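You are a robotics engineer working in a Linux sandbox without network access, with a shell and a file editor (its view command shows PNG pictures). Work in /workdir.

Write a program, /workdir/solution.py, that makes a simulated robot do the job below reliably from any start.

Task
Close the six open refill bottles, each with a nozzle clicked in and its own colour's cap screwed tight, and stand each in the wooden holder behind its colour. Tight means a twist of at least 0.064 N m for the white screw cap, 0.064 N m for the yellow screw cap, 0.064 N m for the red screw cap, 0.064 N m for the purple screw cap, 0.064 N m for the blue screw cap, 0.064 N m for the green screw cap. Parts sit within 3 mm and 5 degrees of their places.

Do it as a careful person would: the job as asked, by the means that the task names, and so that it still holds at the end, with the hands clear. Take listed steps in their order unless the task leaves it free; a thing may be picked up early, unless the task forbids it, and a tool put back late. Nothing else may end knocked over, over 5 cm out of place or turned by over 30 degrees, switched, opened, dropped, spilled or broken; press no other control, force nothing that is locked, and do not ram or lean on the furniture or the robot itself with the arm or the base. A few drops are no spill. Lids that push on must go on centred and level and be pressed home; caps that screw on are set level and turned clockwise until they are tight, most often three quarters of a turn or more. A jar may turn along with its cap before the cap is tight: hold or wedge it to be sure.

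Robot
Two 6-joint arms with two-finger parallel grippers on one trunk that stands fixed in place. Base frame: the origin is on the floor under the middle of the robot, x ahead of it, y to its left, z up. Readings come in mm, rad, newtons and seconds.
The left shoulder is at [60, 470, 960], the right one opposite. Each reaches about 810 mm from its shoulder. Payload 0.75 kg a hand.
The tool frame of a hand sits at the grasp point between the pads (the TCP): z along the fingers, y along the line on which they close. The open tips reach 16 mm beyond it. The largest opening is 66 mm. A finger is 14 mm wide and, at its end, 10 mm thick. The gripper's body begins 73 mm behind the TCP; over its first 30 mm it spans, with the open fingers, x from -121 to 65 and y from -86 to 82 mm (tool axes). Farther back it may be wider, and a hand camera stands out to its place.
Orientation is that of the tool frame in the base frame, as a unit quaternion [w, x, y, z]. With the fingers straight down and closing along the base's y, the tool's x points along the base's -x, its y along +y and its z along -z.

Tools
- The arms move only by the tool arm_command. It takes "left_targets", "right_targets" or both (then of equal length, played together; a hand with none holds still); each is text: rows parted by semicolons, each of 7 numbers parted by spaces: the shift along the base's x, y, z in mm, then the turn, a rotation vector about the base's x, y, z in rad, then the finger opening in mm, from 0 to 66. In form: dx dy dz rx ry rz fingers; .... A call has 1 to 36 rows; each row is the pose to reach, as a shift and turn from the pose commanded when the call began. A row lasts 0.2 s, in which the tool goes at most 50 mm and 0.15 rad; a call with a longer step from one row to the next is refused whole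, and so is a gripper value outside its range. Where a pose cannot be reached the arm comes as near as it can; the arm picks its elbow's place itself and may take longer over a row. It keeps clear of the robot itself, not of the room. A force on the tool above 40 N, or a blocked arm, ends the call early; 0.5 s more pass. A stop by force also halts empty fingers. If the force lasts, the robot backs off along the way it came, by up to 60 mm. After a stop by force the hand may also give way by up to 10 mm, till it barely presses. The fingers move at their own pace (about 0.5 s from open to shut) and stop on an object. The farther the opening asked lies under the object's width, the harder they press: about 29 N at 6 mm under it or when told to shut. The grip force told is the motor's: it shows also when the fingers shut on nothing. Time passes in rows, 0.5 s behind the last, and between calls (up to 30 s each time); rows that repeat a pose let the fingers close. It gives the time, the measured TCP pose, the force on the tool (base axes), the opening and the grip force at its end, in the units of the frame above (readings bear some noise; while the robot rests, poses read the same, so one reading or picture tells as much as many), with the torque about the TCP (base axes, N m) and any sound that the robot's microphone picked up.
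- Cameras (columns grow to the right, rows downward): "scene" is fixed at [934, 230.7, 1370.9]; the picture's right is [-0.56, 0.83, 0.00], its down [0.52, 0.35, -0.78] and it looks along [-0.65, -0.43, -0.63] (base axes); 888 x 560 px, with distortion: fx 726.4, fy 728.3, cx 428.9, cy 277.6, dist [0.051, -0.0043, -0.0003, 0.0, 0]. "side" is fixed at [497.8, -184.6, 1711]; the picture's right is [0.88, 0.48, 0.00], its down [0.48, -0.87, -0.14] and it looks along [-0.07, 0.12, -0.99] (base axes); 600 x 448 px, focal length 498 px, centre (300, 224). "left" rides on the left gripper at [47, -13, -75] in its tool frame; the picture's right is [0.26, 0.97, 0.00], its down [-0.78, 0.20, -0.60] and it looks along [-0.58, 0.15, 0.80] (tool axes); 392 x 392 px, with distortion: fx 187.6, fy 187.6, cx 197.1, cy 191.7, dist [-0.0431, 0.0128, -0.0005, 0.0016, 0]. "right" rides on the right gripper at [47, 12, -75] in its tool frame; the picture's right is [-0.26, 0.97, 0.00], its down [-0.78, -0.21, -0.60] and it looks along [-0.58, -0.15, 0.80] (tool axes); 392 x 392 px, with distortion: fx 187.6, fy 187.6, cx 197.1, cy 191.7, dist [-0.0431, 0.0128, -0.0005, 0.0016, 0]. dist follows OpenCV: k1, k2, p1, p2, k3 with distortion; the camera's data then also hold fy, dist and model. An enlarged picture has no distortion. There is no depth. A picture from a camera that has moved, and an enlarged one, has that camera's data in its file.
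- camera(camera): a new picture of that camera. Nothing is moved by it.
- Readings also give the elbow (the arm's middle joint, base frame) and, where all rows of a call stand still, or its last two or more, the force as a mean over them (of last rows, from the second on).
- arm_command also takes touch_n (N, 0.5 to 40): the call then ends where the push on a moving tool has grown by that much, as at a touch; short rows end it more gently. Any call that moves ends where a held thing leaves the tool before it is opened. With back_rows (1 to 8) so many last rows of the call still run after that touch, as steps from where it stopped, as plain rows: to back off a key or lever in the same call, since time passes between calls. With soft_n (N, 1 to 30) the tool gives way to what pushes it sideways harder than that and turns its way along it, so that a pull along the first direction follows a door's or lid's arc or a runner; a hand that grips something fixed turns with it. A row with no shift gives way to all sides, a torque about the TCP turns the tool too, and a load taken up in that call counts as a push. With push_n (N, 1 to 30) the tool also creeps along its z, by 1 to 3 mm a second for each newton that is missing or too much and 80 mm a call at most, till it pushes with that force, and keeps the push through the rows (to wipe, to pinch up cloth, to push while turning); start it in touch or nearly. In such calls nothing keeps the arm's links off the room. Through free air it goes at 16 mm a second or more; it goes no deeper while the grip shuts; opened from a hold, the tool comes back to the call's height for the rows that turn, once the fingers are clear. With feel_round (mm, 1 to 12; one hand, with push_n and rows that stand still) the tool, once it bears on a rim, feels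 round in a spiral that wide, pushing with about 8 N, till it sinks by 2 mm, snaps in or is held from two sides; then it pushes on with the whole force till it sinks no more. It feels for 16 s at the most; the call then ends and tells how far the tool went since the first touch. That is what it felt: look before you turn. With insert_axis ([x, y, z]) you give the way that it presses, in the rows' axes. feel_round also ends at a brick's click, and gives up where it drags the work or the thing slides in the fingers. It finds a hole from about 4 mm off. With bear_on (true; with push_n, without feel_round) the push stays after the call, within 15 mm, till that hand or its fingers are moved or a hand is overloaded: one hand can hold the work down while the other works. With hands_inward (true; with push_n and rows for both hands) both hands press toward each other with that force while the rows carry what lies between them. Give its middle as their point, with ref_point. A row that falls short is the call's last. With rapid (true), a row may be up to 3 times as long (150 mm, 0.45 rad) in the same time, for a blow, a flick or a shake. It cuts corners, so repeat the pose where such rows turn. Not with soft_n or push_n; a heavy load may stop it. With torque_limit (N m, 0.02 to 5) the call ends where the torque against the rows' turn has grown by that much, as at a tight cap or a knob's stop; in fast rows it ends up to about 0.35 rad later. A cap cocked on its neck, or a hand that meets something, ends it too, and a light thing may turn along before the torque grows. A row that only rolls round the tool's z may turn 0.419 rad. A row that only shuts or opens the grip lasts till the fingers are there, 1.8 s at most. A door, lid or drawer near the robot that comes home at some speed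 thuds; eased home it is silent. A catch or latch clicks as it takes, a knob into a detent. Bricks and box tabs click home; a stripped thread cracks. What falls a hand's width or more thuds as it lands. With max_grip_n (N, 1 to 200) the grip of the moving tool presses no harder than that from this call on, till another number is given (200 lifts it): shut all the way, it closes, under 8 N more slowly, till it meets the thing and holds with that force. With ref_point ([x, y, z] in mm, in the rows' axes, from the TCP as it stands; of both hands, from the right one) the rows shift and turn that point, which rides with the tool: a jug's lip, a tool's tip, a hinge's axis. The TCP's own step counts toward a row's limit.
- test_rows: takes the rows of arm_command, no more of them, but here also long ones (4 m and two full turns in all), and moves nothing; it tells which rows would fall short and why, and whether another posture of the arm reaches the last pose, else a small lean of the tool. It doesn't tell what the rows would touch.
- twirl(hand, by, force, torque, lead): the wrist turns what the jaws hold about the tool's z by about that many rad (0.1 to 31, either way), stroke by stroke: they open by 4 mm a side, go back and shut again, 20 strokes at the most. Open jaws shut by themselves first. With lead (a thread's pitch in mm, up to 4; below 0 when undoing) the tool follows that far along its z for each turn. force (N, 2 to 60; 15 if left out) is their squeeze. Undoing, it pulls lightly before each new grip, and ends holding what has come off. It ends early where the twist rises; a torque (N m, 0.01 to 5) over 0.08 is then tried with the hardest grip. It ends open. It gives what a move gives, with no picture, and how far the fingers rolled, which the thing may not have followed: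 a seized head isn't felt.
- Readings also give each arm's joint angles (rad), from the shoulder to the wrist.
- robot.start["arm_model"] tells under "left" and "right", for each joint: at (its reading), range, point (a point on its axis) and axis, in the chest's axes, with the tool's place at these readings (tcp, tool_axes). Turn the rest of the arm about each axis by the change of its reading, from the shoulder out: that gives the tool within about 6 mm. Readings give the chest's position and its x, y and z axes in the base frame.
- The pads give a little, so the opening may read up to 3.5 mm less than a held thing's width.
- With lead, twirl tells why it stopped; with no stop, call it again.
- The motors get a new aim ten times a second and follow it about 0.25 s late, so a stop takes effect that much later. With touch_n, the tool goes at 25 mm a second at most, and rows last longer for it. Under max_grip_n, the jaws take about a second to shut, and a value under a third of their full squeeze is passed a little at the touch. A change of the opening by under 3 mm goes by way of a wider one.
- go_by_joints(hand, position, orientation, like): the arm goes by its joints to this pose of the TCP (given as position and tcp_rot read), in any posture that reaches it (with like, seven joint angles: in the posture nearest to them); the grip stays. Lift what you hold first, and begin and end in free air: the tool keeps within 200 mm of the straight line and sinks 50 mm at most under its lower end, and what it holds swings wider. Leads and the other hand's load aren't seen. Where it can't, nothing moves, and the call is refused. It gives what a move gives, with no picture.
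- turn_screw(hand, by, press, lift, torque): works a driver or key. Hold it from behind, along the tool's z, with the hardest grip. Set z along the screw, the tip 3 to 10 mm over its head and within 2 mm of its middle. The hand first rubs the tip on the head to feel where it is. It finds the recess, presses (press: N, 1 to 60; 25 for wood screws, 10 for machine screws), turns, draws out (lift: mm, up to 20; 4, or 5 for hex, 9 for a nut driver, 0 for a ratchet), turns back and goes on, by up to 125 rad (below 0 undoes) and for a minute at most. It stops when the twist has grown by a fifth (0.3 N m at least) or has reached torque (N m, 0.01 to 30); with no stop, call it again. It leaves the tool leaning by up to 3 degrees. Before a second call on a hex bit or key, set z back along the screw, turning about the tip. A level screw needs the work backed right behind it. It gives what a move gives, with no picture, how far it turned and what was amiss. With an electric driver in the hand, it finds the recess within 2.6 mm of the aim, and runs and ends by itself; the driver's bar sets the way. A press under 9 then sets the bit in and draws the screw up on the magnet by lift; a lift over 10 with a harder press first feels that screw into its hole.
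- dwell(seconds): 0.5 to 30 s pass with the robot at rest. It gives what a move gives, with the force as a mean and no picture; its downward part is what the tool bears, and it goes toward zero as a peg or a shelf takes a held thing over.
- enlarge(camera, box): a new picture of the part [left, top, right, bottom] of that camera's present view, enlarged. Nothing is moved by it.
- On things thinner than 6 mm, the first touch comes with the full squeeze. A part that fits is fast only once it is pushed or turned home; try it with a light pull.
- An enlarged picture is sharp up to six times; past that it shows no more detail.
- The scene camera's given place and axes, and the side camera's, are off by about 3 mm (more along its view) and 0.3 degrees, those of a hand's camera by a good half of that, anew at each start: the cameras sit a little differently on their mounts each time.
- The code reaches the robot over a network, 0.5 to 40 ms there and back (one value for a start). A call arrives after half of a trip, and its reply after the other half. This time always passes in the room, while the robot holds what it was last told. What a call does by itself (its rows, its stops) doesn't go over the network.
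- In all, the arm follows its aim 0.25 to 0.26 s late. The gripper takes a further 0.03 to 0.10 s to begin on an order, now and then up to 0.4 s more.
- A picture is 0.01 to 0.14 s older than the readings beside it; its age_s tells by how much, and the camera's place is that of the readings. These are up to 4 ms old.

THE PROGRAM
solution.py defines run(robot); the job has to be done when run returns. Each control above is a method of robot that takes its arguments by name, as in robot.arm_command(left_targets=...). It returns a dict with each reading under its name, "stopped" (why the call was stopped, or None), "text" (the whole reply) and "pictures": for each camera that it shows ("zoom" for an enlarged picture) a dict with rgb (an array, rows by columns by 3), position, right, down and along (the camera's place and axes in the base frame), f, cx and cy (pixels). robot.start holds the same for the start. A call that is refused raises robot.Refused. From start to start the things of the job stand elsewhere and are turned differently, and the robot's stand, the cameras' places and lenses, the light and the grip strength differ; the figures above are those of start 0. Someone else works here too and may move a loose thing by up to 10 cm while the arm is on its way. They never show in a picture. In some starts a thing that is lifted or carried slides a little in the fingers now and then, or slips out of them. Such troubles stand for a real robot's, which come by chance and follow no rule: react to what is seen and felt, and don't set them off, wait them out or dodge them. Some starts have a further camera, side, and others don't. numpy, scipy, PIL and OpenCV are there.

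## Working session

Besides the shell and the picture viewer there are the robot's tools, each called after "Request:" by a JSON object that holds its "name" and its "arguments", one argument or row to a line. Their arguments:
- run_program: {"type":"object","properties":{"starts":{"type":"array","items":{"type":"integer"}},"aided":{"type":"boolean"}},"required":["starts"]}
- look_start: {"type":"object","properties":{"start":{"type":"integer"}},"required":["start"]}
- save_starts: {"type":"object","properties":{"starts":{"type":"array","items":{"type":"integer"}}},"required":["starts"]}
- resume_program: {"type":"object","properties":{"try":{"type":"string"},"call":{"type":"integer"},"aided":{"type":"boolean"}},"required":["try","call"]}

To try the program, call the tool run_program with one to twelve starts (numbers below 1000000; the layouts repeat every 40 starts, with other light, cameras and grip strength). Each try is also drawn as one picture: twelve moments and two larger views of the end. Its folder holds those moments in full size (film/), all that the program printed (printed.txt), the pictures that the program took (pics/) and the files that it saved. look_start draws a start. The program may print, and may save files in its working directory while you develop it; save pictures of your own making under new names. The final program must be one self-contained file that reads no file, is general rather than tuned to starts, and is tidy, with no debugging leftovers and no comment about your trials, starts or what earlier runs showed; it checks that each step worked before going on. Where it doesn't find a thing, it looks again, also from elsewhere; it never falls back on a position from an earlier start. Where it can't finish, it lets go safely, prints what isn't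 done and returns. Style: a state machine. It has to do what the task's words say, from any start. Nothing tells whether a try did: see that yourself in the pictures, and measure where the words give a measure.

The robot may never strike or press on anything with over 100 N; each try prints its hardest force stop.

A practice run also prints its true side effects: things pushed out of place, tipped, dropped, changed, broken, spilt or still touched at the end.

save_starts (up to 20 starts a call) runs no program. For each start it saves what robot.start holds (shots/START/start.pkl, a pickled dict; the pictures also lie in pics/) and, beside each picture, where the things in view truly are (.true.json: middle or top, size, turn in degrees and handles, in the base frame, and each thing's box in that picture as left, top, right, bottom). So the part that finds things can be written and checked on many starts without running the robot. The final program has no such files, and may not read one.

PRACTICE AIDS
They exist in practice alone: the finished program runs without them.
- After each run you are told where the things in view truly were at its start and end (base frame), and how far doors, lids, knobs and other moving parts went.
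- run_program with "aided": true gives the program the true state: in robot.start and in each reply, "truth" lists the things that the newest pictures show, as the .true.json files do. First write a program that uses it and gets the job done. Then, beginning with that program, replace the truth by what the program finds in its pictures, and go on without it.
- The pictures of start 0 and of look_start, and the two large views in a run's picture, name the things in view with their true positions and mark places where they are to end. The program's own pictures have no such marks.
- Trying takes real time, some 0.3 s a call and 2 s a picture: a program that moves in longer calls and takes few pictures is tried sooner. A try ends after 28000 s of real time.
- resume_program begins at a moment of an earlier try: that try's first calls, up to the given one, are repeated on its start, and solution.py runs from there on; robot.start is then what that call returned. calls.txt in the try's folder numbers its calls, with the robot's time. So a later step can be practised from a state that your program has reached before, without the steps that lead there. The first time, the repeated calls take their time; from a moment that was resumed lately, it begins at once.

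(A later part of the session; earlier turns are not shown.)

```bash
cd /workdir; cat src/p8_hands.py
```

```text
# ---------------------------------------------------------------------------
# Handling: the moves of which the job is made, and the looks that guide them.
# ---------------------------------------------------------------------------

PARKING = np.array([230.0, 0.0, 50.0])
CREEP = spread([0.3, 0.05, 0.3], [0.002, 0.005, 0.002])
MOST_DABS = 20
CLICK_FORCES = (5, 8, 11, 14, 17, 20, 23)
STARTING_FORCE, TIGHTENING_FORCE = 14.0, 28.0
SCREW_STEP = 0.53
TIGHT_TWIST = 0.09


class Hands:
    def __init__(self, world, planner):
        self.world, self.planner = world, planner

    def lowest(self, arm, pose):
        """The height of the lowest point of a hand and its load, at a tool pose."""
        heights = [place(pose, points)[:, 2].min() for points in hand_corners(arm.opening)]
        for thing in self.world.riders(arm):
            centres, radii = thing.shape.balls()
            heights.append((place(compose(pose, thing.local()), centres)[:, 2] - radii).min())
        return min(heights)

    def above(self, arm, pose):
        return shifted(pose, Z * max(0, self.planner.level() - self.lowest(arm, pose)))

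    def guard(self, arm, done):
        """Make sure that a move ran to its end, and that the load is still there."""
        reason = arm.stopped or "it fell short"
        for thing in self.world.riders(arm):
            if not done:
                arm.grip(0)
            if arm.width < 1.5:
                self.forget(thing)
                arm.grip(GRIPS[thing.shape].opening)
                raise Trouble(f"the {thing} slipped out of the fingers")
        if not done:
            raise Trouble(f"the {arm.side} arm was stopped: {reason}")

    def forget(self, thing):
        """A thing has left the hand, and may be anywhere below it."""
        thing.hand_over(None, np.zeros(6))
        thing.placed = thing.seen = False

    def swung_up(self, arm, joints):
        """These joint readings, with the shoulder raised till hand and load are clear of everything."""
        joints, level = joints.copy(), self.planner.level()
        while self.lowest(arm, arm.pose(joints)) < level - 3 and joints[1] > JOINT_LOW[1]:
            joints[1] -= 0.01
        return joints

    def rise(self, arm):
        """Go straight up; at the end of its reach, the arm swings up instead."""
        pose = self.above(arm, arm.pose())
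        if pose[0][2] > arm.pose()[0][2] + 4:
            try:
                path = arm.line(pose)
            except Trouble:
                path = [self.swung_up(arm, arm.joints)]
            self.guard(arm, arm.follow(path))

    def cross(self, arm, pose, opening=None):
        """Go over everything to above a pose, the straight way and without tipping the load."""
        self.rise(arm)
        start, end = arm.pose(), self.above(arm, pose)
        way, path = arm.solve(end) - arm.joints, []
        if np.isnan(way).any():
            raise Trouble(f"the {arm.side} arm cannot reach that far")
        for part in np.linspace(0, 1, int(max(abs(way).max() / 0.24, norm(end[0] - start[0]) / 36)) + 2)[1:]:
            joints = arm.joints + way * part
            axes = arm.pose(joints)[1]
            for thing in self.world.riders(arm):
                axis = thing.local()[1][:, 2]
                axes = swing(axes @ axis, unit((start[1] * (1 - part) + end[1] * part) @ axis)) @ axes
            straight = arm.solve(self.above(arm, (start[0] + (end[0] - start[0]) * part, axes)))
            path.append(self.swung_up(arm, straight if abs(straight - joints).max() < 0.7 else joints))
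        self.guard(arm, arm.follow(path, opening))

    def park(self, arm):
        if norm(arm.pose()[0] - SHOULDER[arm.side] - PARKING) > 60 and not self.world.riders(arm):
            self.cross(arm, (SHOULDER[arm.side] + PARKING, DOWN))

    def travel(self, arm, pose, opening=None):
        for other in self.world.arms.values():
            if other is not arm:
                self.park(other)
        self.cross(arm, pose, opening)

    def outlook(self, arm, point, swivel):
        """Bring a hand's camera to look down on a point of the bench; tells whether it can."""
        way = (point - SHOULDER[arm.side]) * [1, 1, 0]
        axes = turn(Z * (np.arctan2(way[1], way[0]) + swivel)) @ DOWN
        way += axes[:, 0] * 120
        spot = SHOULDER[arm.side] + unit(way) * np.clip(norm(way), 240, 480)
        for bottle in self.world.riders(arm, "bottle"):
            axes = swing(axes @ bottle.local()[1][:, 2], Z) @ axes
        pose = np.r_[np.clip(spot[:2], [240, -470], [560, 470]), TABLE + 220], axes
        if np.isnan(arm.solve(pose, 0.1)).any():
            return False
        self.travel(arm, pose)
        return True

    def overlook(self, arm, things):
        """Before going down, check that nothing round the things has been moved."""
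        world, missing = self.world, self.world.missing()
        world.study(world.picture(arm.side))
        world.study_closely(["scene"], things, 110)
        if any(thing.misses for thing in world.placed() if thing not in missing):
            world.study(world.picture(arm.side, things[0].middle(), 110))
        for thing in world.missing():
            if thing not in missing:
                raise Trouble(f"the {thing} is no longer where it was")

    def peer(self, arm, things, others=()):
        """A close look, that has to show the things."""
        radius = 18 + min(max(thing.shape.extent for thing in things), 45)
        shown = self.world.study_closely([arm.side, *others], things, radius)
        if not shown.issuperset(things):
            for thing in things:
                thing.loosen(thing.play() * (thing not in shown))
            shown |= self.world.study_closely([arm.side, *self.world.fixed], things, radius + 15)
        for thing in things:
            if thing not in shown:
                thing.miss()
                raise Trouble(f"the {thing} does not show where it should be")

    def home_in(self, arm, pose, tolerance):
        self.guard(arm, arm.settle(pose, tolerance))

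    def take(self, thing, station, grip=None):
        """Come down on a thing and shut the fingers on it."""
        arm, grip = station.arm, grip or GRIPS[thing.whole()]

        def frame():
            return thing.pose() if thing.lies() else (thing.pose()[0], np.eye(3))

        def aim(height):
            return shifted(compose(frame(), offset), Z * height)

        offset = compose(invert(frame()), station.pose)
        self.travel(arm, station.pose, grip.opening)
        self.overlook(arm, [thing])
        self.guard(arm, arm.glide(aim(24)))
        self.peer(arm, [thing])
        self.home_in(arm, aim(0), 2.0)
        self.peer(arm, [thing])
        self.home_in(arm, aim(0), 0.9)
        if not arm.near(aim(0), 3.0):
            raise Trouble(f"the fingers do not get down beside the {thing}")
        before = thing.pose()
        arm.grip(0)
        if not 0.6 * grip.width < arm.width < grip.width + 4:
            arm.grip(grip.opening)
            thing.loosen(thing.play())
            raise Trouble(f"the fingers did not close properly on the {thing}")
        point, axes = compose(invert(arm.pose()), before)
        thing.shape, thing.shaky = thing.whole(), thing.lies()
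        thing.restart((point * [1, 0, 1], swing(axes[:, 2], unit(axes[:, 2] * [1, 0, 1])) @ axes),
                      spread([0.9, 0.3, 0.9], 0.012), arm)
        for other in self.world.riders(None, "nozzle") * (thing.kind == "nozzle"):
            other.loosen(0.4 * other.play())

    def aim(self, thing, goal, height, tool=None):
        """The tool's pose that has a held thing this high over its goal, turned like a given pose or its own."""
        if goal.laid:
            return shifted(goal.laid, Z * height)
        (point, held), (_, axes) = thing.local(), tool or thing.parent.pose()
        upright = swing(axes @ held[:, 2], Z) @ axes
        return goal.origin() - upright @ point + Z * height, upright

    def height(self, thing, goal):
        return thing.parent.pose()[0][2] - self.aim(thing, goal, 0)[0][2]

    def put(self, thing, goal):
        """Carry a held thing to its goal, set it in or down, and let go."""
        arm, fitting = thing.parent, goal.fitting
        if norm(thing.pose()[0] - goal.origin()) > fitting.marks[-1] + 1.5 or not goal.carrier:
            self.bring(arm, thing, goal)
            self.lower(arm, thing, goal)
        elif fitting is IN_MOUTH:
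            self.click(arm, thing, goal)
        if not goal.carrier and self.sink(arm, thing, goal, -4.0, 0):
            self.planner.rule_out(goal.origin())
            raise Blocked(f"there is no bench under the {thing}")
        self.unload(arm, thing, goal.origin())
        arm.grip(GRIPS[thing.shape].opening)
        self.leave(thing, goal)
        if thing.clicked:
            self.world.plug(goal.carrier)
        self.guard(arm, arm.glide(shifted(arm.pose(), Z * 25)))
        self.peer(arm, [goal.carrier if thing.clicked else thing], ["scene"])

    def put_aside(self, thing):
        """Set a held thing down on the nearest free place, by feel alone."""
        arm = thing.parent
        goals = (Spot(spot) for spot in self.planner.nearest_spots(thing))
        goal = next((goal for goal in goals if np.isfinite(self.planner.put_costs(thing, goal).min())), None)
        if not goal:
            raise Trouble(f"there is no room to set the {thing} down")
        self.travel(arm, self.planner.put_pose(thing, goal))
        self.home_in(arm, self.aim(thing, goal, 30), 3.0)
        self.let_go(thing)

    def let_go(self, thing):
        """Lower a held thing till it rests on something, and open the fingers."""
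        arm, goal = thing.parent, Spot(np.r_[thing.pose()[0][:2], TABLE])
        for mark in np.arange(self.height(thing, goal) - 4, -9, -4):
            if not self.sink(arm, thing, goal, mark, 0):
                break
        self.unload(arm, thing, goal.origin())
        arm.grip(GRIPS[thing.shape].opening)
        self.leave(thing, goal)
        thing.seen = False
        self.rise(arm)

    def bring(self, arm, thing, goal):
        """Bring a held thing to just over its goal."""
        self.rise(arm)
        thing.loosen(CREEP)
        self.world.study_closely([arm.side], [thing], 45)
        for _ in range(3):
            pose = self.aim(thing, goal, 0, goal.laid or self.planner.put_pose(thing, goal))
            self.travel(arm, pose)
            thing.loosen(CREEP)
            self.overlook(arm, [thing, *goal.partners])
            if norm(gap(self.aim(thing, goal, 0, pose), pose) / spread(25, 0.1)) < 1:
                break
        if self.height(thing, goal) > goal.fitting.clear:
            self.home_in(arm, self.aim(thing, goal, goal.fitting.clear), 2.0)
        self.peer(arm, [thing, *goal.partners], self.world.fixed)
        self.home_in(arm, self.aim(thing, goal, goal.fitting.close), 1.4)

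    def sink(self, arm, thing, goal, mark, offset):
        """Aim a held thing a little under a height; the soft joints keep it from pressing hard on a rim."""
        self.guard(arm, arm.glide(shifted(self.aim(thing, goal, mark - 3.5), offset), pace=4.0))
        return self.height(thing, goal) < mark

    def lower(self, arm, thing, goal):
        """Let a held thing down into its goal; while it lands on a rim, lift it and try beside.

        A nozzle that has wedged feels like one on the rim, so it is pressed either way.
        """
        for attempt in range(MOST_DABS):
            offset = turn(Z * 2.4 * attempt) @ X * 0.05 * attempt
            if goal.carrier and attempt % 4 == 0:
                goal.carrier.loosen(0.15 * goal.carrier.play() * (attempt > 0))
                self.peer(arm, [thing, *goal.partners], ["scene"])
            if goal.carrier:
                self.home_in(arm, shifted(self.aim(thing, goal, goal.fitting.close), offset), 0.9)
            entered = all(self.sink(arm, thing, goal, mark, offset) for mark in goal.fitting.marks)
            if self.click(arm, thing, goal) if goal.fitting is IN_MOUTH else entered:
                return
            self.guard(arm, arm.glide(self.aim(thing, goal, goal.fitting.close), pace=6.0, pressed=True))
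        raise Trouble(f"the {thing} does not go in")

    def bear(self, arm, thing, point, sink, force=None, roll=0.0, gain=0.6):
        """One small step with a held thing: down, back over a point, and to upright."""
        at, axes = thing.pose()
        tilt = np.cross(axes[:, 2], Z) * 0.3
        shift = (point - at) * [gain, gain, 0] - Z * sink + np.cross(tilt, arm.pose()[0] - at)
        self.guard(arm, arm.push(np.r_[shift, tilt], arm.force[2] if force is None else force, roll))

    def click(self, arm, nozzle, goal):
        """Press a nozzle ever harder into its bottle; tells whether it went down."""
        for force in CLICK_FORCES:
            self.bear(arm, nozzle, goal.origin(), 0, force)
            if arm.snapped:
                self.bear(arm, nozzle, goal.origin(), 0, 9)
                nozzle.clicked = self.height(nozzle, goal) < 2.5
                break
            if self.height(nozzle, goal) < -6:
                break
        self.unload(arm, nozzle, goal.origin())
        return nozzle.clicked or self.height(nozzle, goal) < 3

    def unload(self, arm, thing, point):
        """Take the push off a held thing, so that the hand stays put when it lets go."""
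        for _ in range(3):
            if arm.force[2] > 4:
                self.bear(arm, thing, point, 0, force=0)

    def leave(self, thing, goal):
        """Note where a thing is that has just been let go."""
        (point, axes), carrier = thing.pose(), goal.carrier
        if goal.laid:
            pose = shifted(thing.shape.lying(np.arctan2(axes[1, 2], axes[0, 2])), thing.middle() * [1, 1, 0])
            thing.turn_up(pose, spread([4, 4, 1], [0.04, 0.04, 0.15]))
        elif not carrier:
            thing.restart((np.r_[point[:2], TABLE], np.eye(3)), spread([2, 2, 0.1], 0))
        else:
            height = np.clip(place(invert(carrier.pose()), point)[2] - goal.point[2], -6, 6)
            play = 1.5 if goal.fitting is IN_HOLE else 0.3
            thing.restart((goal.point + Z * height, np.eye(3)), spread([play, play, 1.5], [0.025, 0.025, 0]), carrier)
            carrier.loosen(carrier.play() * (0.5 if goal.partners else 0.1))

    def stroke(self, bottle, cap):
        """Turn a cap clockwise by its knob as far as the wrist goes; tells whether it has become tight.

        Once the cap is nearly down, the fingertips bear on its shoulder so hard that the bench holds the bottle.
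        """
        station = self.planner.screw_station(bottle, cap)
        arm, height, twists, force = station.arm, max(CAP_SEAT, cap.local()[0][2]), [], 0
        goal = Socket(bottle, Z * height, ON_NECK)
        self.take(cap, station, KNOB)
        try:
            while arm.joints[5] + SCREW_STEP < JOINT_HIGH[5] - 0.15 and not tight(twists):
                seated = height < CAP_SEAT + 0.8
                wanted = TIGHTENING_FORCE if seated else STARTING_FORCE
                for _ in range(2 * (wanted > force + 3)):
                    self.bear(arm, cap, goal.origin(), 0, wanted)
                force = wanted
                self.bear(arm, cap, goal.origin(), 0, force, roll=SCREW_STEP)
                height = max(CAP_SEAT, height - PITCH * SCREW_STEP / (2 * np.pi))
                twists += [arm.moment[2]] * bool(seated)
            self.unload(arm, cap, goal.origin())
        finally:
            arm.grip(KNOB.opening)
            cap.restart((Z * height, np.eye(3)), ON_THREAD, bottle)
            bottle.loosen(bottle.play())
        self.guard(arm, arm.glide(shifted(arm.pose(), Z * 20)))
        self.peer(arm, [cap, bottle], ["scene"])
        return tight(twists) and cap.local()[0][2] < CAP_SEAT + 2.2


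def tight(twists):
    return len(twists) >= 5 and np.mean(twists[-5:]) > TIGHT_TWIST
```

```bash
cd /workdir; cat src/p9_job.py
```

```text
# ---------------------------------------------------------------------------
# The job, as a state machine: each state does its part and returns the next.
# ---------------------------------------------------------------------------

PATIENCE = 7
MOST_CARRIES = 6
MOST_STROKES = 7
TILES = corners(np.arange(270, 760, 120), np.arange(-420, 450, 140), (TABLE + 25,))
STAGES = {"nozzle": "has no nozzle clicked in", "cap": "has no cap on", "screw": "is not screwed tight",
          "shelve": "is not in the holder"}


class Job:
    """A step is a colour with the stage that its bottle has come to."""

    def __init__(self, robot):
        self.robot, self.world = robot, World(robot)
        self.planner = Planner(self.world)
        self.hands = Hands(self.world, self.planner)
        self.labels, self.holes, self.workplaces = np.zeros((6, 4)), {}, {}
        self.step = self.carry = None
        self.failures, self.efforts = collections.Counter(), collections.Counter()
        self.blocked, self.lost, self.tightened = set(), set(), set()
        self.inspected = False
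        self.state = self.find_holder

    def advance(self):
        try:
            self.state = self.state()
        except (Trouble, self.robot.Refused) as trouble:
            print(f"Trouble: {trouble}.")
            if isinstance(trouble, Blocked):
                self.blocked.add(self.step)
            if self.world.held() or not isinstance(trouble, Blocked):
                self.failures[self.step] += 1
            hopeless = self.failures[self.step] > PATIENCE + 3 or self.failures.total() > 10 * PATIENCE
            self.state = self.give_up if hopeless else self.recover

    def stage(self, colour):
        """What a colour's bottle needs next."""
        bottle = self.world.bottles[colour]
        if colour in self.tightened:
            return None if bottle.seen and bottle.parent is self.world.holder else "shelve"
        if bottle.shape is CLOSED_BOTTLE or self.world.riders(bottle, "cap"):
            return "screw"
        return "cap" if bottle.shape is PLUGGED_BOTTLE else "nozzle"

    def sought(self):
        return [thing for thing in self.world.missing() if thing not in self.lost]

    def scan(self, view, centre, lying=False):
        """Study a view, and seek what is missing round a point in it."""
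        world = self.world
        world.study(view)
        parts = [thing for thing in self.sought() if thing is not world.holder]
        if parts and find_parts(world, view, parts, norm(BENCH - centre[:2]) < 150, lying):
            world.study(view)
        shown, bare = bareness(world, view)
        self.planner.shown += shown
        self.planner.bare += bare
        if world.holder.seen and not self.holes:
            self.labels += label_samples(world, view)

    def nearest_arm(self, point):
        held = self.world.held()
        return held[0].parent if held else self.world.arms[min(SIDES, key=lambda side: norm(point - SHOULDER[side]))]

    def park(self):
        for arm in self.world.arms.values():
            self.hands.park(arm)

    def undertake(self, carry):
        """Settle on a carry, unless the step has had too many."""
        if np.isinf(carry.cost) or self.efforts[self.step] >= MOST_CARRIES + self.failures[self.step]:
            raise Blocked(f"there is no way to carry the {carry.thing} to its place")
        self.efforts[self.step] += 1
        self.carry, self.inspected = carry, False
        return self.take

    def undertake_aside(self, thing):
        """Settle on a carry that stands a thing on the bench near by."""
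        spots = self.planner.nearest_spots(thing)
        if not spots:
            raise Blocked(f"there is no room for the {thing}")
        return self.undertake(min((self.planner.route(thing, Spot(spot)) for spot in spots[:12:4]),
                                  key=lambda carry: carry.cost))

    def check_place(self, bottle):
        """A bottle that does not stand upright on its hole's floor does not count as shelved."""
        hole = self.holes[bottle.colour]
        if bottle.parent is hole.carrier and (norm(bottle.pose()[0] - hole.origin()) > 4 or bottle.lean() > 0.08):
            bottle.hand_over(None, np.zeros(6))
            raise Trouble(f"the {bottle} does not stand properly in the holder")

    # The states ---------------------------------------------------------------

    def find_holder(self):
        world, hands = self.world, self.hands
        self.park()
        views = itertools.chain((world.picture(name) for name in world.fixed),
                                (world.picture(self.nearest_arm(tile).side) for tile in TILES[14:21]
                                 if hands.outlook(self.nearest_arm(tile), tile, 0)))
        for view in views:
            score, pose = find_holder(world, view)
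            if score > 0.55:
                world.holder.turn_up(pose, spread([8, 8, 0.1], [0, 0, 0.03]))
                if world.holder in world.study(view):
                    return self.choose if self.holes else self.survey
        print("The holder was not found.")
        return self.give_up

    def survey(self):
        """Look over the bench round the holder, and learn the errors of both arms on the way."""
        world, holder = self.world, self.world.holder
        front, along = place(holder.pose(), np.array([-70.0, -40.0, 25.0])), holder.pose()[1][:, 1]
        for centre in (front + along * run for run in (0, -170, 170)):
            for name in world.fixed:
                self.scan(world.picture(name, centre, 130), centre)
        for arm, inward in zip(world.arms.values(), (1, -1)):
            for run, swivel in ((60, 0), (150, 1.0), (0, -1.0)):
                centre = front + along * run * inward
                if self.hands.outlook(arm, centre, swivel * inward):
                    world.study(world.picture(arm.side))
                    self.scan(world.picture(arm.side, centre, 130), centre)
        holes = {colour: Socket(holder, HOLDER.holes[index] * [1, 1, 0] + Z * HOLDER.floor, IN_HOLE)
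                 for colour, index in label_order(self.labels).items()}
        reach = {colour: min(norm(holes[colour].origin() - point) for point in SHOULDER.values()) for colour in holes}
        self.holes = {colour: holes[colour] for colour in sorted(holes, key=reach.get, reverse=True)}
        self.planner.take_stock()
        return self.choose

    def search(self):
        """Seek what is missing: first where it was last, then ever farther off and from the hands."""
        world, hands = self.world, self.hands
        if world.holder in self.sought():
            return self.find_holder
        first = self.sought()[0]
        kin = [first] if first.witnesses else [thing for thing in world.placed() if thing.kind == first.kind]
        focus = np.r_[np.mean([thing.middle()[:2] for thing in kin or [world.holder]], 0), TABLE + 25]
        tiles = [focus, *sorted(TILES, key=lambda tile: norm(tile - focus))]
        self.park()
        for by_hand, centres in ((False, tiles[:1]), (True, tiles[:1]), (False, tiles[1:]), (True, tiles[1:22])):
            for index, centre in enumerate(centres):
                arm = self.nearest_arm(centre)
                if by_hand and not hands.outlook(arm, centre, 0.8 * (index % 3 - 1) * (index > 0)):
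                    continue
                for name in [arm.side] if by_hand else world.fixed:
                    self.scan(world.picture(name, centre, 130), centre, lying=True)
                    if first.seen:
                        world.study_closely(world.fixed, [first], 50)
                    first.seen &= bool(first.witnesses)
                    if first.seen:
                        self.planner.take_stock()
                        return self.choose
        print(f"The {first} was not found.")
        self.lost.add(first)
        self.hands.forget(first)
        return self.choose

    def choose(self):
        world = self.world
        if self.sought():
            return self.search
        if world.held():
            return self.deliver
        steps = [(colour, self.stage(colour)) for colour in self.holes if world.bottles[colour].seen]
        steps = [step for step in steps if step[1] and step not in self.blocked and self.failures[step] < PATIENCE]
        if not steps:
            return self.finish if self.inspected else self.inspect
        self.step = min(steps, key=lambda step: step[1] != "nozzle")
        return {"nozzle": self.plan_nozzle, "cap": self.plan_cap,
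                "screw": self.plan_screwing, "shelve": self.plan_shelving}[self.step[1]]

    def plan_nozzle(self):
        world, planner = self.world, self.planner
        bottle = world.bottles[self.step[0]]
        if bottle.lies():
            return self.undertake_aside(bottle)
        goal = Socket(bottle, Z * NOZZLE_SEAT, IN_MOUTH)
        nozzles = world.riders(bottle) or [thing for thing in world.riders(None, "nozzle") if thing.seen]
        if not nozzles:
            raise Blocked(f"there is no nozzle for the {bottle}")
        best = min((planner.direct(nozzle, goal) for nozzle in nozzles),
                   key=lambda carry: (carry.cost, carry.station.cost))
        return self.undertake(best if best.cost < 6 * CARRY_COST else planner.route(best.thing, goal))

    def plan_cap(self):
        colour, planner = self.step[0], self.planner
        bottle, cap = self.world.bottles[colour], self.world.caps[colour]
        if not cap.seen:
            raise Blocked(f"the {cap} is missing")
        if bottle.lies() or norm(self.workplaces.get(colour, 0) - bottle.pose()[0]) > 8:
            spot = planner.workplace(bottle, self.holes[colour], cap)
            self.workplaces[colour] = bottle.pose()[0] if spot is None else spot
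            if spot is not None:
                return self.undertake(planner.route(bottle, Spot(spot)))
        return self.undertake(planner.route(cap, Socket(bottle, Z * CAP_REST, ON_NECK)))

    def plan_screwing(self):
        """A bottle whose cap cannot be turned where it stands is moved; a cap that is loose comes off first."""
        colour, world, planner = self.step[0], self.world, self.planner
        bottle, cap = world.bottles[colour], world.caps[colour]
        if not bottle.lies() and np.isfinite(planner.screw_costs(bottle.pose()[0], [bottle, cap]).min()):
            return self.screw
        if bottle.shape is not CLOSED_BOTTLE:
            if not bottle.lies() and cap.local()[0][2] > CAP_REST - 1:
                self.workplaces.pop(colour, None)
                return self.undertake_aside(cap)
            world.join(bottle)
        return self.undertake(planner.route(bottle, Spot(planner.workplace(bottle, self.holes[colour]))))

    def plan_shelving(self):
        return self.undertake(self.planner.route(self.world.bottles[self.step[0]], self.holes[self.step[0]]))

    def take(self):
        self.hands.take(self.carry.thing, self.carry.station)
        return self.deliver

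    def deliver(self):
        thing, goal = self.carry.thing, self.carry.goal
        self.hands.put(thing, goal)
        self.blocked.clear()
        if goal.fitting is IN_MOUTH and thing in self.world.things:
            if thing.local()[0][2] > NOZZLE_SEAT + 0.7:
                raise Trouble(f"the nozzle in the {goal.carrier} has not clicked in")
            self.world.plug(goal.carrier)
        elif goal.fitting is IN_HOLE:
            self.check_place(thing)
        return self.choose

    def screw(self):
        bottle, cap = self.world.bottles[self.step[0]], self.world.caps[self.step[0]]
        self.efforts[self.step, "strokes"] += 1
        if self.efforts[self.step, "strokes"] > MOST_STROKES + self.failures[self.step]:
            raise Blocked(f"the {cap} does not get tight")
        if bottle.shape is CLOSED_BOTTLE:
            self.world.part(bottle)
        if self.hands.stroke(bottle, cap):
            self.world.join(bottle)
            self.tightened.add(bottle.colour)
        return self.choose

    def recover(self):
        """Get the hands up and clear after a trouble; a load that keeps failing is set down, to be taken anew."""
        for arm in self.world.arms.values():
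            self.hands.rise(arm)
        if self.world.held() and (self.step in self.blocked or self.failures[self.step] >= 3):
            return self.put_aside
        return self.choose if self.holes else self.find_holder

    def put_aside(self):
        for thing in self.world.held():
            self.hands.put_aside(thing)
        self.blocked.discard(self.step)
        return self.choose

    def inspect(self):
        """A last look at the holder, from the fixed cameras and from a hand; what was lost is sought again."""
        world, holder = self.world, self.world.holder
        self.inspected = True
        self.lost.clear()
        self.park()
        for centre in (place(holder.pose(), np.array([0.0, run, 50.0])) for run in (-70, 70)):
            for name in world.fixed:
                world.study(world.picture(name, centre, 110))
        arm = self.nearest_arm(holder.middle())
        if self.hands.outlook(arm, holder.middle(), 0):
            world.study(world.picture(arm.side))
        for bottle in world.riders(holder):
            self.check_place(bottle)
        return self.choose

    def give_up(self):
        """Let go of a load on the bench, or failing that as low as the arm will go."""
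        for thing in self.world.held():
            for attempt in (self.hands.put_aside, self.hands.let_go):
                with contextlib.suppress(Trouble, self.robot.Refused):
                    if thing.held():
                        attempt(thing)
        return self.finish

    def finish(self):
        with contextlib.suppress(Trouble, self.robot.Refused):
            self.park()
        for colour, bottle in self.world.bottles.items():
            if self.stage(colour):
                print(f"Not done: the {bottle} {STAGES[self.stage(colour)]}.")
        return None


def run(robot):
    job = Job(robot)
    while job.state:
        job.advance()
```

```bash
cd /workdir; cat src/p7_plan.py
```

```text
# ---------------------------------------------------------------------------
# Planning. A hand comes down on a thing and leaves it straight upward, and it
# crosses the bench above everything, so only the low poses need to be clear.
# ---------------------------------------------------------------------------

Grip = collections.namedtuple("Grip", "low depth opening width")
Station = collections.namedtuple("Station", "arm pose cost")
Carry = collections.namedtuple("Carry", "thing station goal cost")
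Fitting = collections.namedtuple("Fitting", "clear close marks")

# Heights of a thing over its goal: clear of all there, about to touch, and past each rim that may catch it.
ON_BENCH = Fitting(14.0, 4.0, (2.5,))
IN_MOUTH = Fitting(15.0, 10.5, (6.9,))
ON_NECK = Fitting(38.0, 12.5, (7.0, 2.8))
IN_HOLE = Fitting(30.0, 22.5, (15.0, 2.5))

# low: height of the fingertips on the thing; depth: how far behind the tips its axis passes.
GRIPS = {NOZZLE: Grip(11.8, 3.5, 30.0, 10.8), CAP: Grip(4.0, 9.0, 44.0, 24.5),
         BOTTLE: Grip(58.5, 5.0, 34.0, 14.0), PLUGGED_BOTTLE: Grip(58.5, 5.0, 34.0, 14.0),
         CLOSED_BOTTLE: Grip(CAP_SEAT + 4.0, 9.0, 44.0, 24.5)}
TILTS = np.radians(np.arange(-104, 105, 8))
TURNS = np.array([turn(Z * angle) for angle in np.linspace(0, 2 * np.pi, 30, endpoint=False)])
SIGHT = Block(np.r_[corners((44, 50), (-14, 14), (-75,)), corners((6, 14), (-4, 4), (-5,))])
HEADROOM = TABLE + 122
CARRY_COST = 2.5
KNOB = Grip(28.0, 0.0, 34.0, 12.9)
SCREW_HEIGHT = KNOB.low + 15


class Blocked(Trouble):
    """There is no way to do a step as things stand."""


def grasp(shape, tilt):
    """The tool's pose in the frame of a thing that it holds, tilted off the thing's axis."""
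    grip, axes = GRIPS[shape], turn(-Y * tilt) @ DOWN
    height = grip.low + grip.depth * np.cos(tilt) + 5.1 * abs(np.sin(tilt))
    return Z * height - axes @ [3.4, 0, 15 - grip.depth], axes


def round_about(origin, tool):
    """All the ways to have a tool pose that is given in the frame of an upright thing."""
    return compose((origin, TURNS), tool)


def lying_grasp(shape, pose, tilt):
    """The tool's pose that grasps a lying thing from above; NaN where the bench is in the way."""
    along = pose[1][:, 2]
    across = unit(np.cross(Z, along)) * (1 if tilt > 0 else -1)
    tool = compose((pose[0], np.c_[np.cross(across, along), across, along]), grasp(shape, tilt))
    sunk = TABLE + 0.7 - place(tool, hand_corners(0)[0])[:, 2].min()
    return shifted(tool, Z * (max(sunk, 0) if sunk < 2 and abs(tilt) > 0.6 else np.nan))


def stacked(poses):
    return tuple(np.array(column) for column in zip(*poses))


def standing_grasps(shape, origin):
    """Tool poses, by tilt and turn, that hold a thing standing here."""
    return stacked([round_about(origin + (0 if abs(tilt) < 1.3 else np.nan), grasp(shape, tilt)) for tilt in TILTS])


def laying_grasps(shape, spot):
    """Tool poses, by tilt and heading, that hold a thing lying here."""
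    return stacked([round_about(spot * [1, 1, 0], lying_grasp(shape, shape.lying(0), tilt)) for tilt in TILTS])


def pick_grasps(thing):
    if not thing.lies():
        return standing_grasps(thing.whole(), thing.pose()[0])
    return tuple(part[:, None] for part in stacked([lying_grasp(thing.whole(), thing.pose(), tilt) for tilt in TILTS]))


def hand_corners(opening):
    """The corners of the finger blades, and those of the rest of the hand."""
    parts = [place(at, block.points) for block, at in hand_parts(opening)]
    return np.concatenate(parts[0:4:2]), np.concatenate([parts[1], *parts[3:], LENS.points])


def clearances(parts, poses, centres, radii):
    """For each of many tool poses, the least distance from parts of the hand to some balls."""
    local = (centres - poses[0][:, None]) @ poses[1]
    return np.min([(block.distance((local - at[0]) @ at[1]) - radii).min(1, initial=99) for block, at in parts], 0)


def excess(value):
    return np.maximum(value, 0) ** 2


class Planner:
    def __init__(self, world):
        self.world = world
        self.shown, self.bare = np.zeros((2, *BENCH.shape[:2]))
        self.tray, self.marks = np.zeros((0, 3)), np.zeros((0, 2))

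    def take_stock(self):
        """Note the tray, and the stretch of the bench that the job's things mark out."""
        things = [thing for thing in self.world.placed() if not thing.parent]
        racked = [thing.pose()[0][:2] for thing in things if thing.shape is RACKED_NOZZLE]
        if len(racked) > 2:
            middle, size, angle = cv2.minAreaRect(np.float32(racked))
            runs = [np.linspace(-side / 2 - 10, side / 2 + 10, int(side / 7) + 4) for side in size]
            self.tray = place((np.r_[middle, TABLE + 9], turn(Z * np.radians(angle))), corners(*runs, (0,)))
        marks = np.concatenate([place(thing.pose(), thing.shape.balls()[0]) for thing in things] + [self.tray])
        self.marks = cv2.convexHull(np.float32(np.r_[self.marks, marks[:, :2]]))[:, 0]
        for thing in things:
            if thing.kind in ("bottle", "cap"):
                self.bare[norm(BENCH - thing.middle()[:2]) < 18] = 99

    def rule_out(self, spot):
        self.shown[norm(BENCH - spot[:2]) < 50] = np.inf

    def balls(self, ignore=()):
        """Centres and radii of the balls that fill everything at rest, but for some things."""
        centres, radii = [self.tray], [np.full(len(self.tray), 4.0)]
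        for thing in self.world.placed():
            if thing not in (*self.world.held(), *ignore):
                more_centres, more_radii = thing.shape.balls()
                centres, radii = centres + [place(thing.pose(), more_centres)], radii + [more_radii]
        return np.concatenate(centres), np.concatenate(radii)

    def level(self):
        """The height above which a hand and its load are clear of everything."""
        centres, radii = self.balls()
        return max((centres[:, 2] + radii).max(initial=0), BASE.points[:, 2].max()) + 16

    def costs(self, arm, poses, opening, balls, foot):
        """How awkward each of many tool poses is, with a load whose foot is this high; infinite if impossible."""
        tips, body = (poses[0][..., None, :] + points @ poses[1].swapaxes(-1, -2) for points in hand_corners(opening))
        joints, halfway, raised = (arm.solve(shifted(poses, Z * (HEADROOM - foot) * part), margin)
                                   for part, margin in ((0, 0.17), (0.5, 0.08), (1, 0.08)))
        able = (abs(joints - halfway) + abs(raised - halfway) < 1.5).all(-1) & (body[..., 2].min(-1) > TABLE + 8)
        costs = np.full(able.shape, np.inf)
        if not able.any():
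            return costs
        joints, raised, tips, body, *poses = (array[able] for array in (joints, raised, tips, body, *poses))
        centres, radii = balls
        near = norm(centres - poses[0].mean(0)) < 200
        centres, radii, whole = centres[near], radii[near], (np.zeros(3), np.eye(3))
        room = np.min([clearances(hand_parts(opening) + [(LENS, whole)], poses, centres, radii),
                       body[..., 2].min(1) - TABLE - 4, BASE.distance(np.hstack([tips, body])).min(1) - 15], 0)
        overhang = np.where(body[..., 2] < TABLE + 200, body[..., 0], 0).max(1) - self.marks[:, 0].max()
        pads = poses[0].mean(0) - Z * 12
        ray = pads + np.outer(np.arange(25, 250, 12), unit(self.world.lenses["scene"].eye - pads))
        hidden = (0.6 * ramp(clearances([(SIGHT, whole)], poses, centres, radii), 4, -2)
                  + 0.5 * ramp(clearances(hand_parts(opening), poses, ray, 0), 12, 0))
        tilt = np.arccos(np.clip(-poses[1][:, 2, 2], -1, 1))
        strain = (3 * excess(1 - joints[:, 2]) + 3 * excess(0.7 - joints[:, 4]) + 30 * excess(0.62 - raised[:, 2])
                  + 0.2 * joints[:, 3] ** 2 + 0.02 * joints[:, 5] ** 2)
        cost = 2 * tilt ** 2 + strain + hidden + excess(12 - room) / 20 + excess(overhang - 55) / 2000
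        costs[able] = np.where(room > 2.5, cost, np.inf)
        return costs

    def table(self, poses, shape, ignore, foot=TABLE):
        """The costs of grasps, by arm, tilt and turn."""
        balls, opening = self.balls(ignore), GRIPS[shape].opening
        return np.array([self.costs(arm, poses, opening, balls, foot) for arm in self.world.arms.values()])

    def pick_table(self, thing):
        partners = [thing.parent] if thing.parent in self.world.bottles.values() else []
        foot = TABLE if thing.lies() else thing.pose()[0][2]
        return self.table(pick_grasps(thing), thing.whole(), [thing, *partners], foot)

    def put_table(self, shape, origin, ignore):
        return self.table(standing_grasps(shape, origin), shape, ignore, origin[2])

    def screw_costs(self, origin, ignore):
        """For each arm, how awkward it is to turn a cap right round on a bottle that stands here."""
        poses, costs = round_about(origin, (Z * (CAP_SEAT + SCREW_HEIGHT), DOWN)), []
        for arm in self.world.arms.values():
            able = np.isfinite(arm.solve(poses, 0.3)).all(1)
            ways = self.costs(arm, poses, KNOB.opening, self.balls(ignore), origin[2] + CAP_SEAT)[able]
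            costs.append(0.7 * ways.min() + 0.3 * ways.max() if able.sum() > 23 else np.inf)
        return np.array(costs)

    def screw_station(self, bottle, cap):
        """The tool's pose at the start of a stroke, with the wrist turned back as far as it goes."""
        costs = self.screw_costs(bottle.pose()[0], [bottle, cap])
        if np.isinf(costs.min()):
            raise Blocked(f"the cap on the {bottle} cannot be turned where it stands")
        arm = self.world.arms[SIDES[costs.argmin()]]
        poses = round_about(cap.pose()[0], (Z * SCREW_HEIGHT, DOWN))
        best = np.nanargmin(arm.solve(poses, 0.3)[:, 5])
        return Station(arm, (poses[0][best], poses[1][best]), costs.min())

    def put_costs(self, thing, goal):
        """The costs of the tool poses, by turn, that have a held thing upright at a goal."""
        poses = round_about(goal.origin(), invert(thing.local()))
        return self.costs(thing.parent, poses, GRIPS[thing.shape].opening, self.balls(goal.partners), goal.origin()[2])

    def put_pose(self, thing, goal):
        costs = self.put_costs(thing, goal)
        if np.isinf(costs.min()):
            raise Blocked(f"the {thing} cannot be set down there the way it is held")
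        return compose((goal.origin(), TURNS[costs.argmin()]), invert(thing.local()))

    def spots(self, ignore, room=28.0):
        """Places on the bare bench with room round them."""
        rim = ConvexHull(self.marks).equations
        beyond = (BENCH @ rim[:, :2].T + rim[:, 2]).max(2)
        bare = np.uint8((self.bare > 0) & (self.bare >= 0.7 * self.shown))
        patches = cv2.connectedComponents(cv2.erode(bare, np.ones((3, 3))), connectivity=4)[1]
        joined = np.isin(patches, patches[(beyond < -5) & (patches > 0)])
        free = (joined & (cv2.blur(np.float32(bare), (29, 29)) > 0.96) & (beyond < 110)
                & (BENCH[..., 0] > self.marks[:, 0].min() + 15) & (BENCH[..., 0] < self.marks[:, 0].max() - 20))
        spots = BENCH[5::11, 5::11][free[5::11, 5::11]]
        centres, radii = self.balls(ignore)
        spots = spots[(norm(spots[:, None] - centres[:, :2]) - radii).min(1) > room]
        spots = spots[np.min([norm(spots - point[:2]) for point in SHOULDER.values()], 0) < 690]
        spots = spots[np.argsort(abs(spots[:, 1]) + 0.5 * spots[:, 0])]
        chosen = []
        for spot in spots:
            if all(norm(spot - other) > 28 for other in chosen):
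                chosen.append(spot)
        return [np.r_[spot, TABLE] for spot in chosen[:45]]

    def nearest_spots(self, thing):
        return sorted(self.spots([thing]), key=lambda spot: norm(spot - thing.middle()))

    def carry(self, thing, picks, puts, goal, later=0.0):
        """The cheapest way to take a thing up so that the same grasp can set it down."""
        total = picks + puts.min(2, keepdims=True)
        side, *way = np.unravel_index(total.argmin(), total.shape)
        pose = tuple(part[tuple(way)] for part in pick_grasps(thing))
        station = Station(self.world.arms[SIDES[side]], pose, picks[(side, *way)])
        return Carry(thing, station, goal, total.min() + CARRY_COST + later)

    def direct(self, thing, goal):
        puts = self.put_table(thing.whole(), goal.origin(), [thing, *goal.partners])
        return self.carry(thing, self.pick_table(thing), puts, goal)

    def route(self, thing, goal):
        """The first carry on the cheapest way to a goal, with a halt on the bench if that helps."""
        shape, picks = thing.whole(), self.pick_table(thing)
        puts = self.put_table(shape, goal.origin(), [thing, *goal.partners])
        ways = [self.carry(thing, picks, puts, goal)]
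        if ways[0].cost > 4 * CARRY_COST and np.isfinite(picks.min() + puts.min()):
            for spot in self.spots([thing]):
                halts = self.put_table(shape, spot, [thing])
                ways.append(self.carry(thing, picks, halts, Spot(spot), link(halts, puts) + CARRY_COST))
            if thing.lies() and np.isinf(min(way.cost for way in ways)):
                ways += self.layings(thing, picks, puts)
        return min(ways, key=lambda way: way.cost)

    def layings(self, thing, picks, puts):
        """Carries that lay a lying thing down again so that it can be stood up from there."""
        ways = []
        for spot in self.spots([thing], room=thing.shape.extent + 12)[:20]:
            poses = laying_grasps(thing.whole(), spot)
            halts = self.table(poses, thing.whole(), [thing])
            onward = (halts + puts.min(2, keepdims=True)).min((0, 1))
            onward = np.minimum(onward, 4 * CARRY_COST + halts[:, 19:22].min((0, 1)))
            total = picks.min(2, keepdims=True) + halts + onward
            _, tilt, heading = best = np.unravel_index(total.argmin(), total.shape)
            only = np.full(halts.shape, np.inf)
            only[best] = halts[best]
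            bed = Spot(spot, laid=(poses[0][tilt, heading], poses[1][tilt, heading]))
            ways.append(self.carry(thing, picks, only, bed, onward[heading] + 2 * CARRY_COST))
        return ways

    def workplace(self, bottle, hole, cap=None):
        """The spot to screw a bottle's cap on at; None if it is best left where it stands."""
        picks, cap_picks = self.pick_table(bottle), cap and self.pick_table(cap)
        shelves = self.put_table(CLOSED_BOTTLE, hole.origin(), [bottle, cap])
        ways = []
        for spot in [None] * (not bottle.lies()) + self.spots([bottle]):
            origin = bottle.pose()[0] if spot is None else spot
            cost = self.screw_costs(origin, [bottle]).min()
            if np.isfinite(cost):
                here = self.put_table(CLOSED_BOTTLE, origin, [bottle])
                cost += min(link(here, shelves), 6 * CARRY_COST)
                cost += min(link(cap_picks, here), 4 * CARRY_COST) if cap else 0
                cost += 0 if spot is None else min(link(picks, here), 6 * CARRY_COST) + CARRY_COST
                ways.append((cost, spot))
        if not ways:
            raise Blocked(f"there is no place to screw the cap on the {bottle}")
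        return min(ways, key=lambda way: way[0])[1]


def link(picks, puts):
    """The cost of one carry between two tables of grasps."""
    return (picks.min(2) + puts.min(2)).min() + CARRY_COST


class Spot:
    """A goal on the bench. A thing that is to lie there has its tool pose given."""
    carrier, partners, fitting = None, (), ON_BENCH

    def __init__(self, point, laid=None):
        self.point, self.laid = point, laid

    def origin(self):
        return self.point


class Socket:
    """A goal on another thing: a bottle's mouth or neck, or a hole of the holder."""
    laid = None

    def __init__(self, carrier, point, fitting):
        self.carrier, self.point, self.fitting = carrier, point, fitting
        self.partners = (carrier,) if carrier.kind == "bottle" else ()

    def origin(self):
        return place(self.carrier.pose(), self.point)
```

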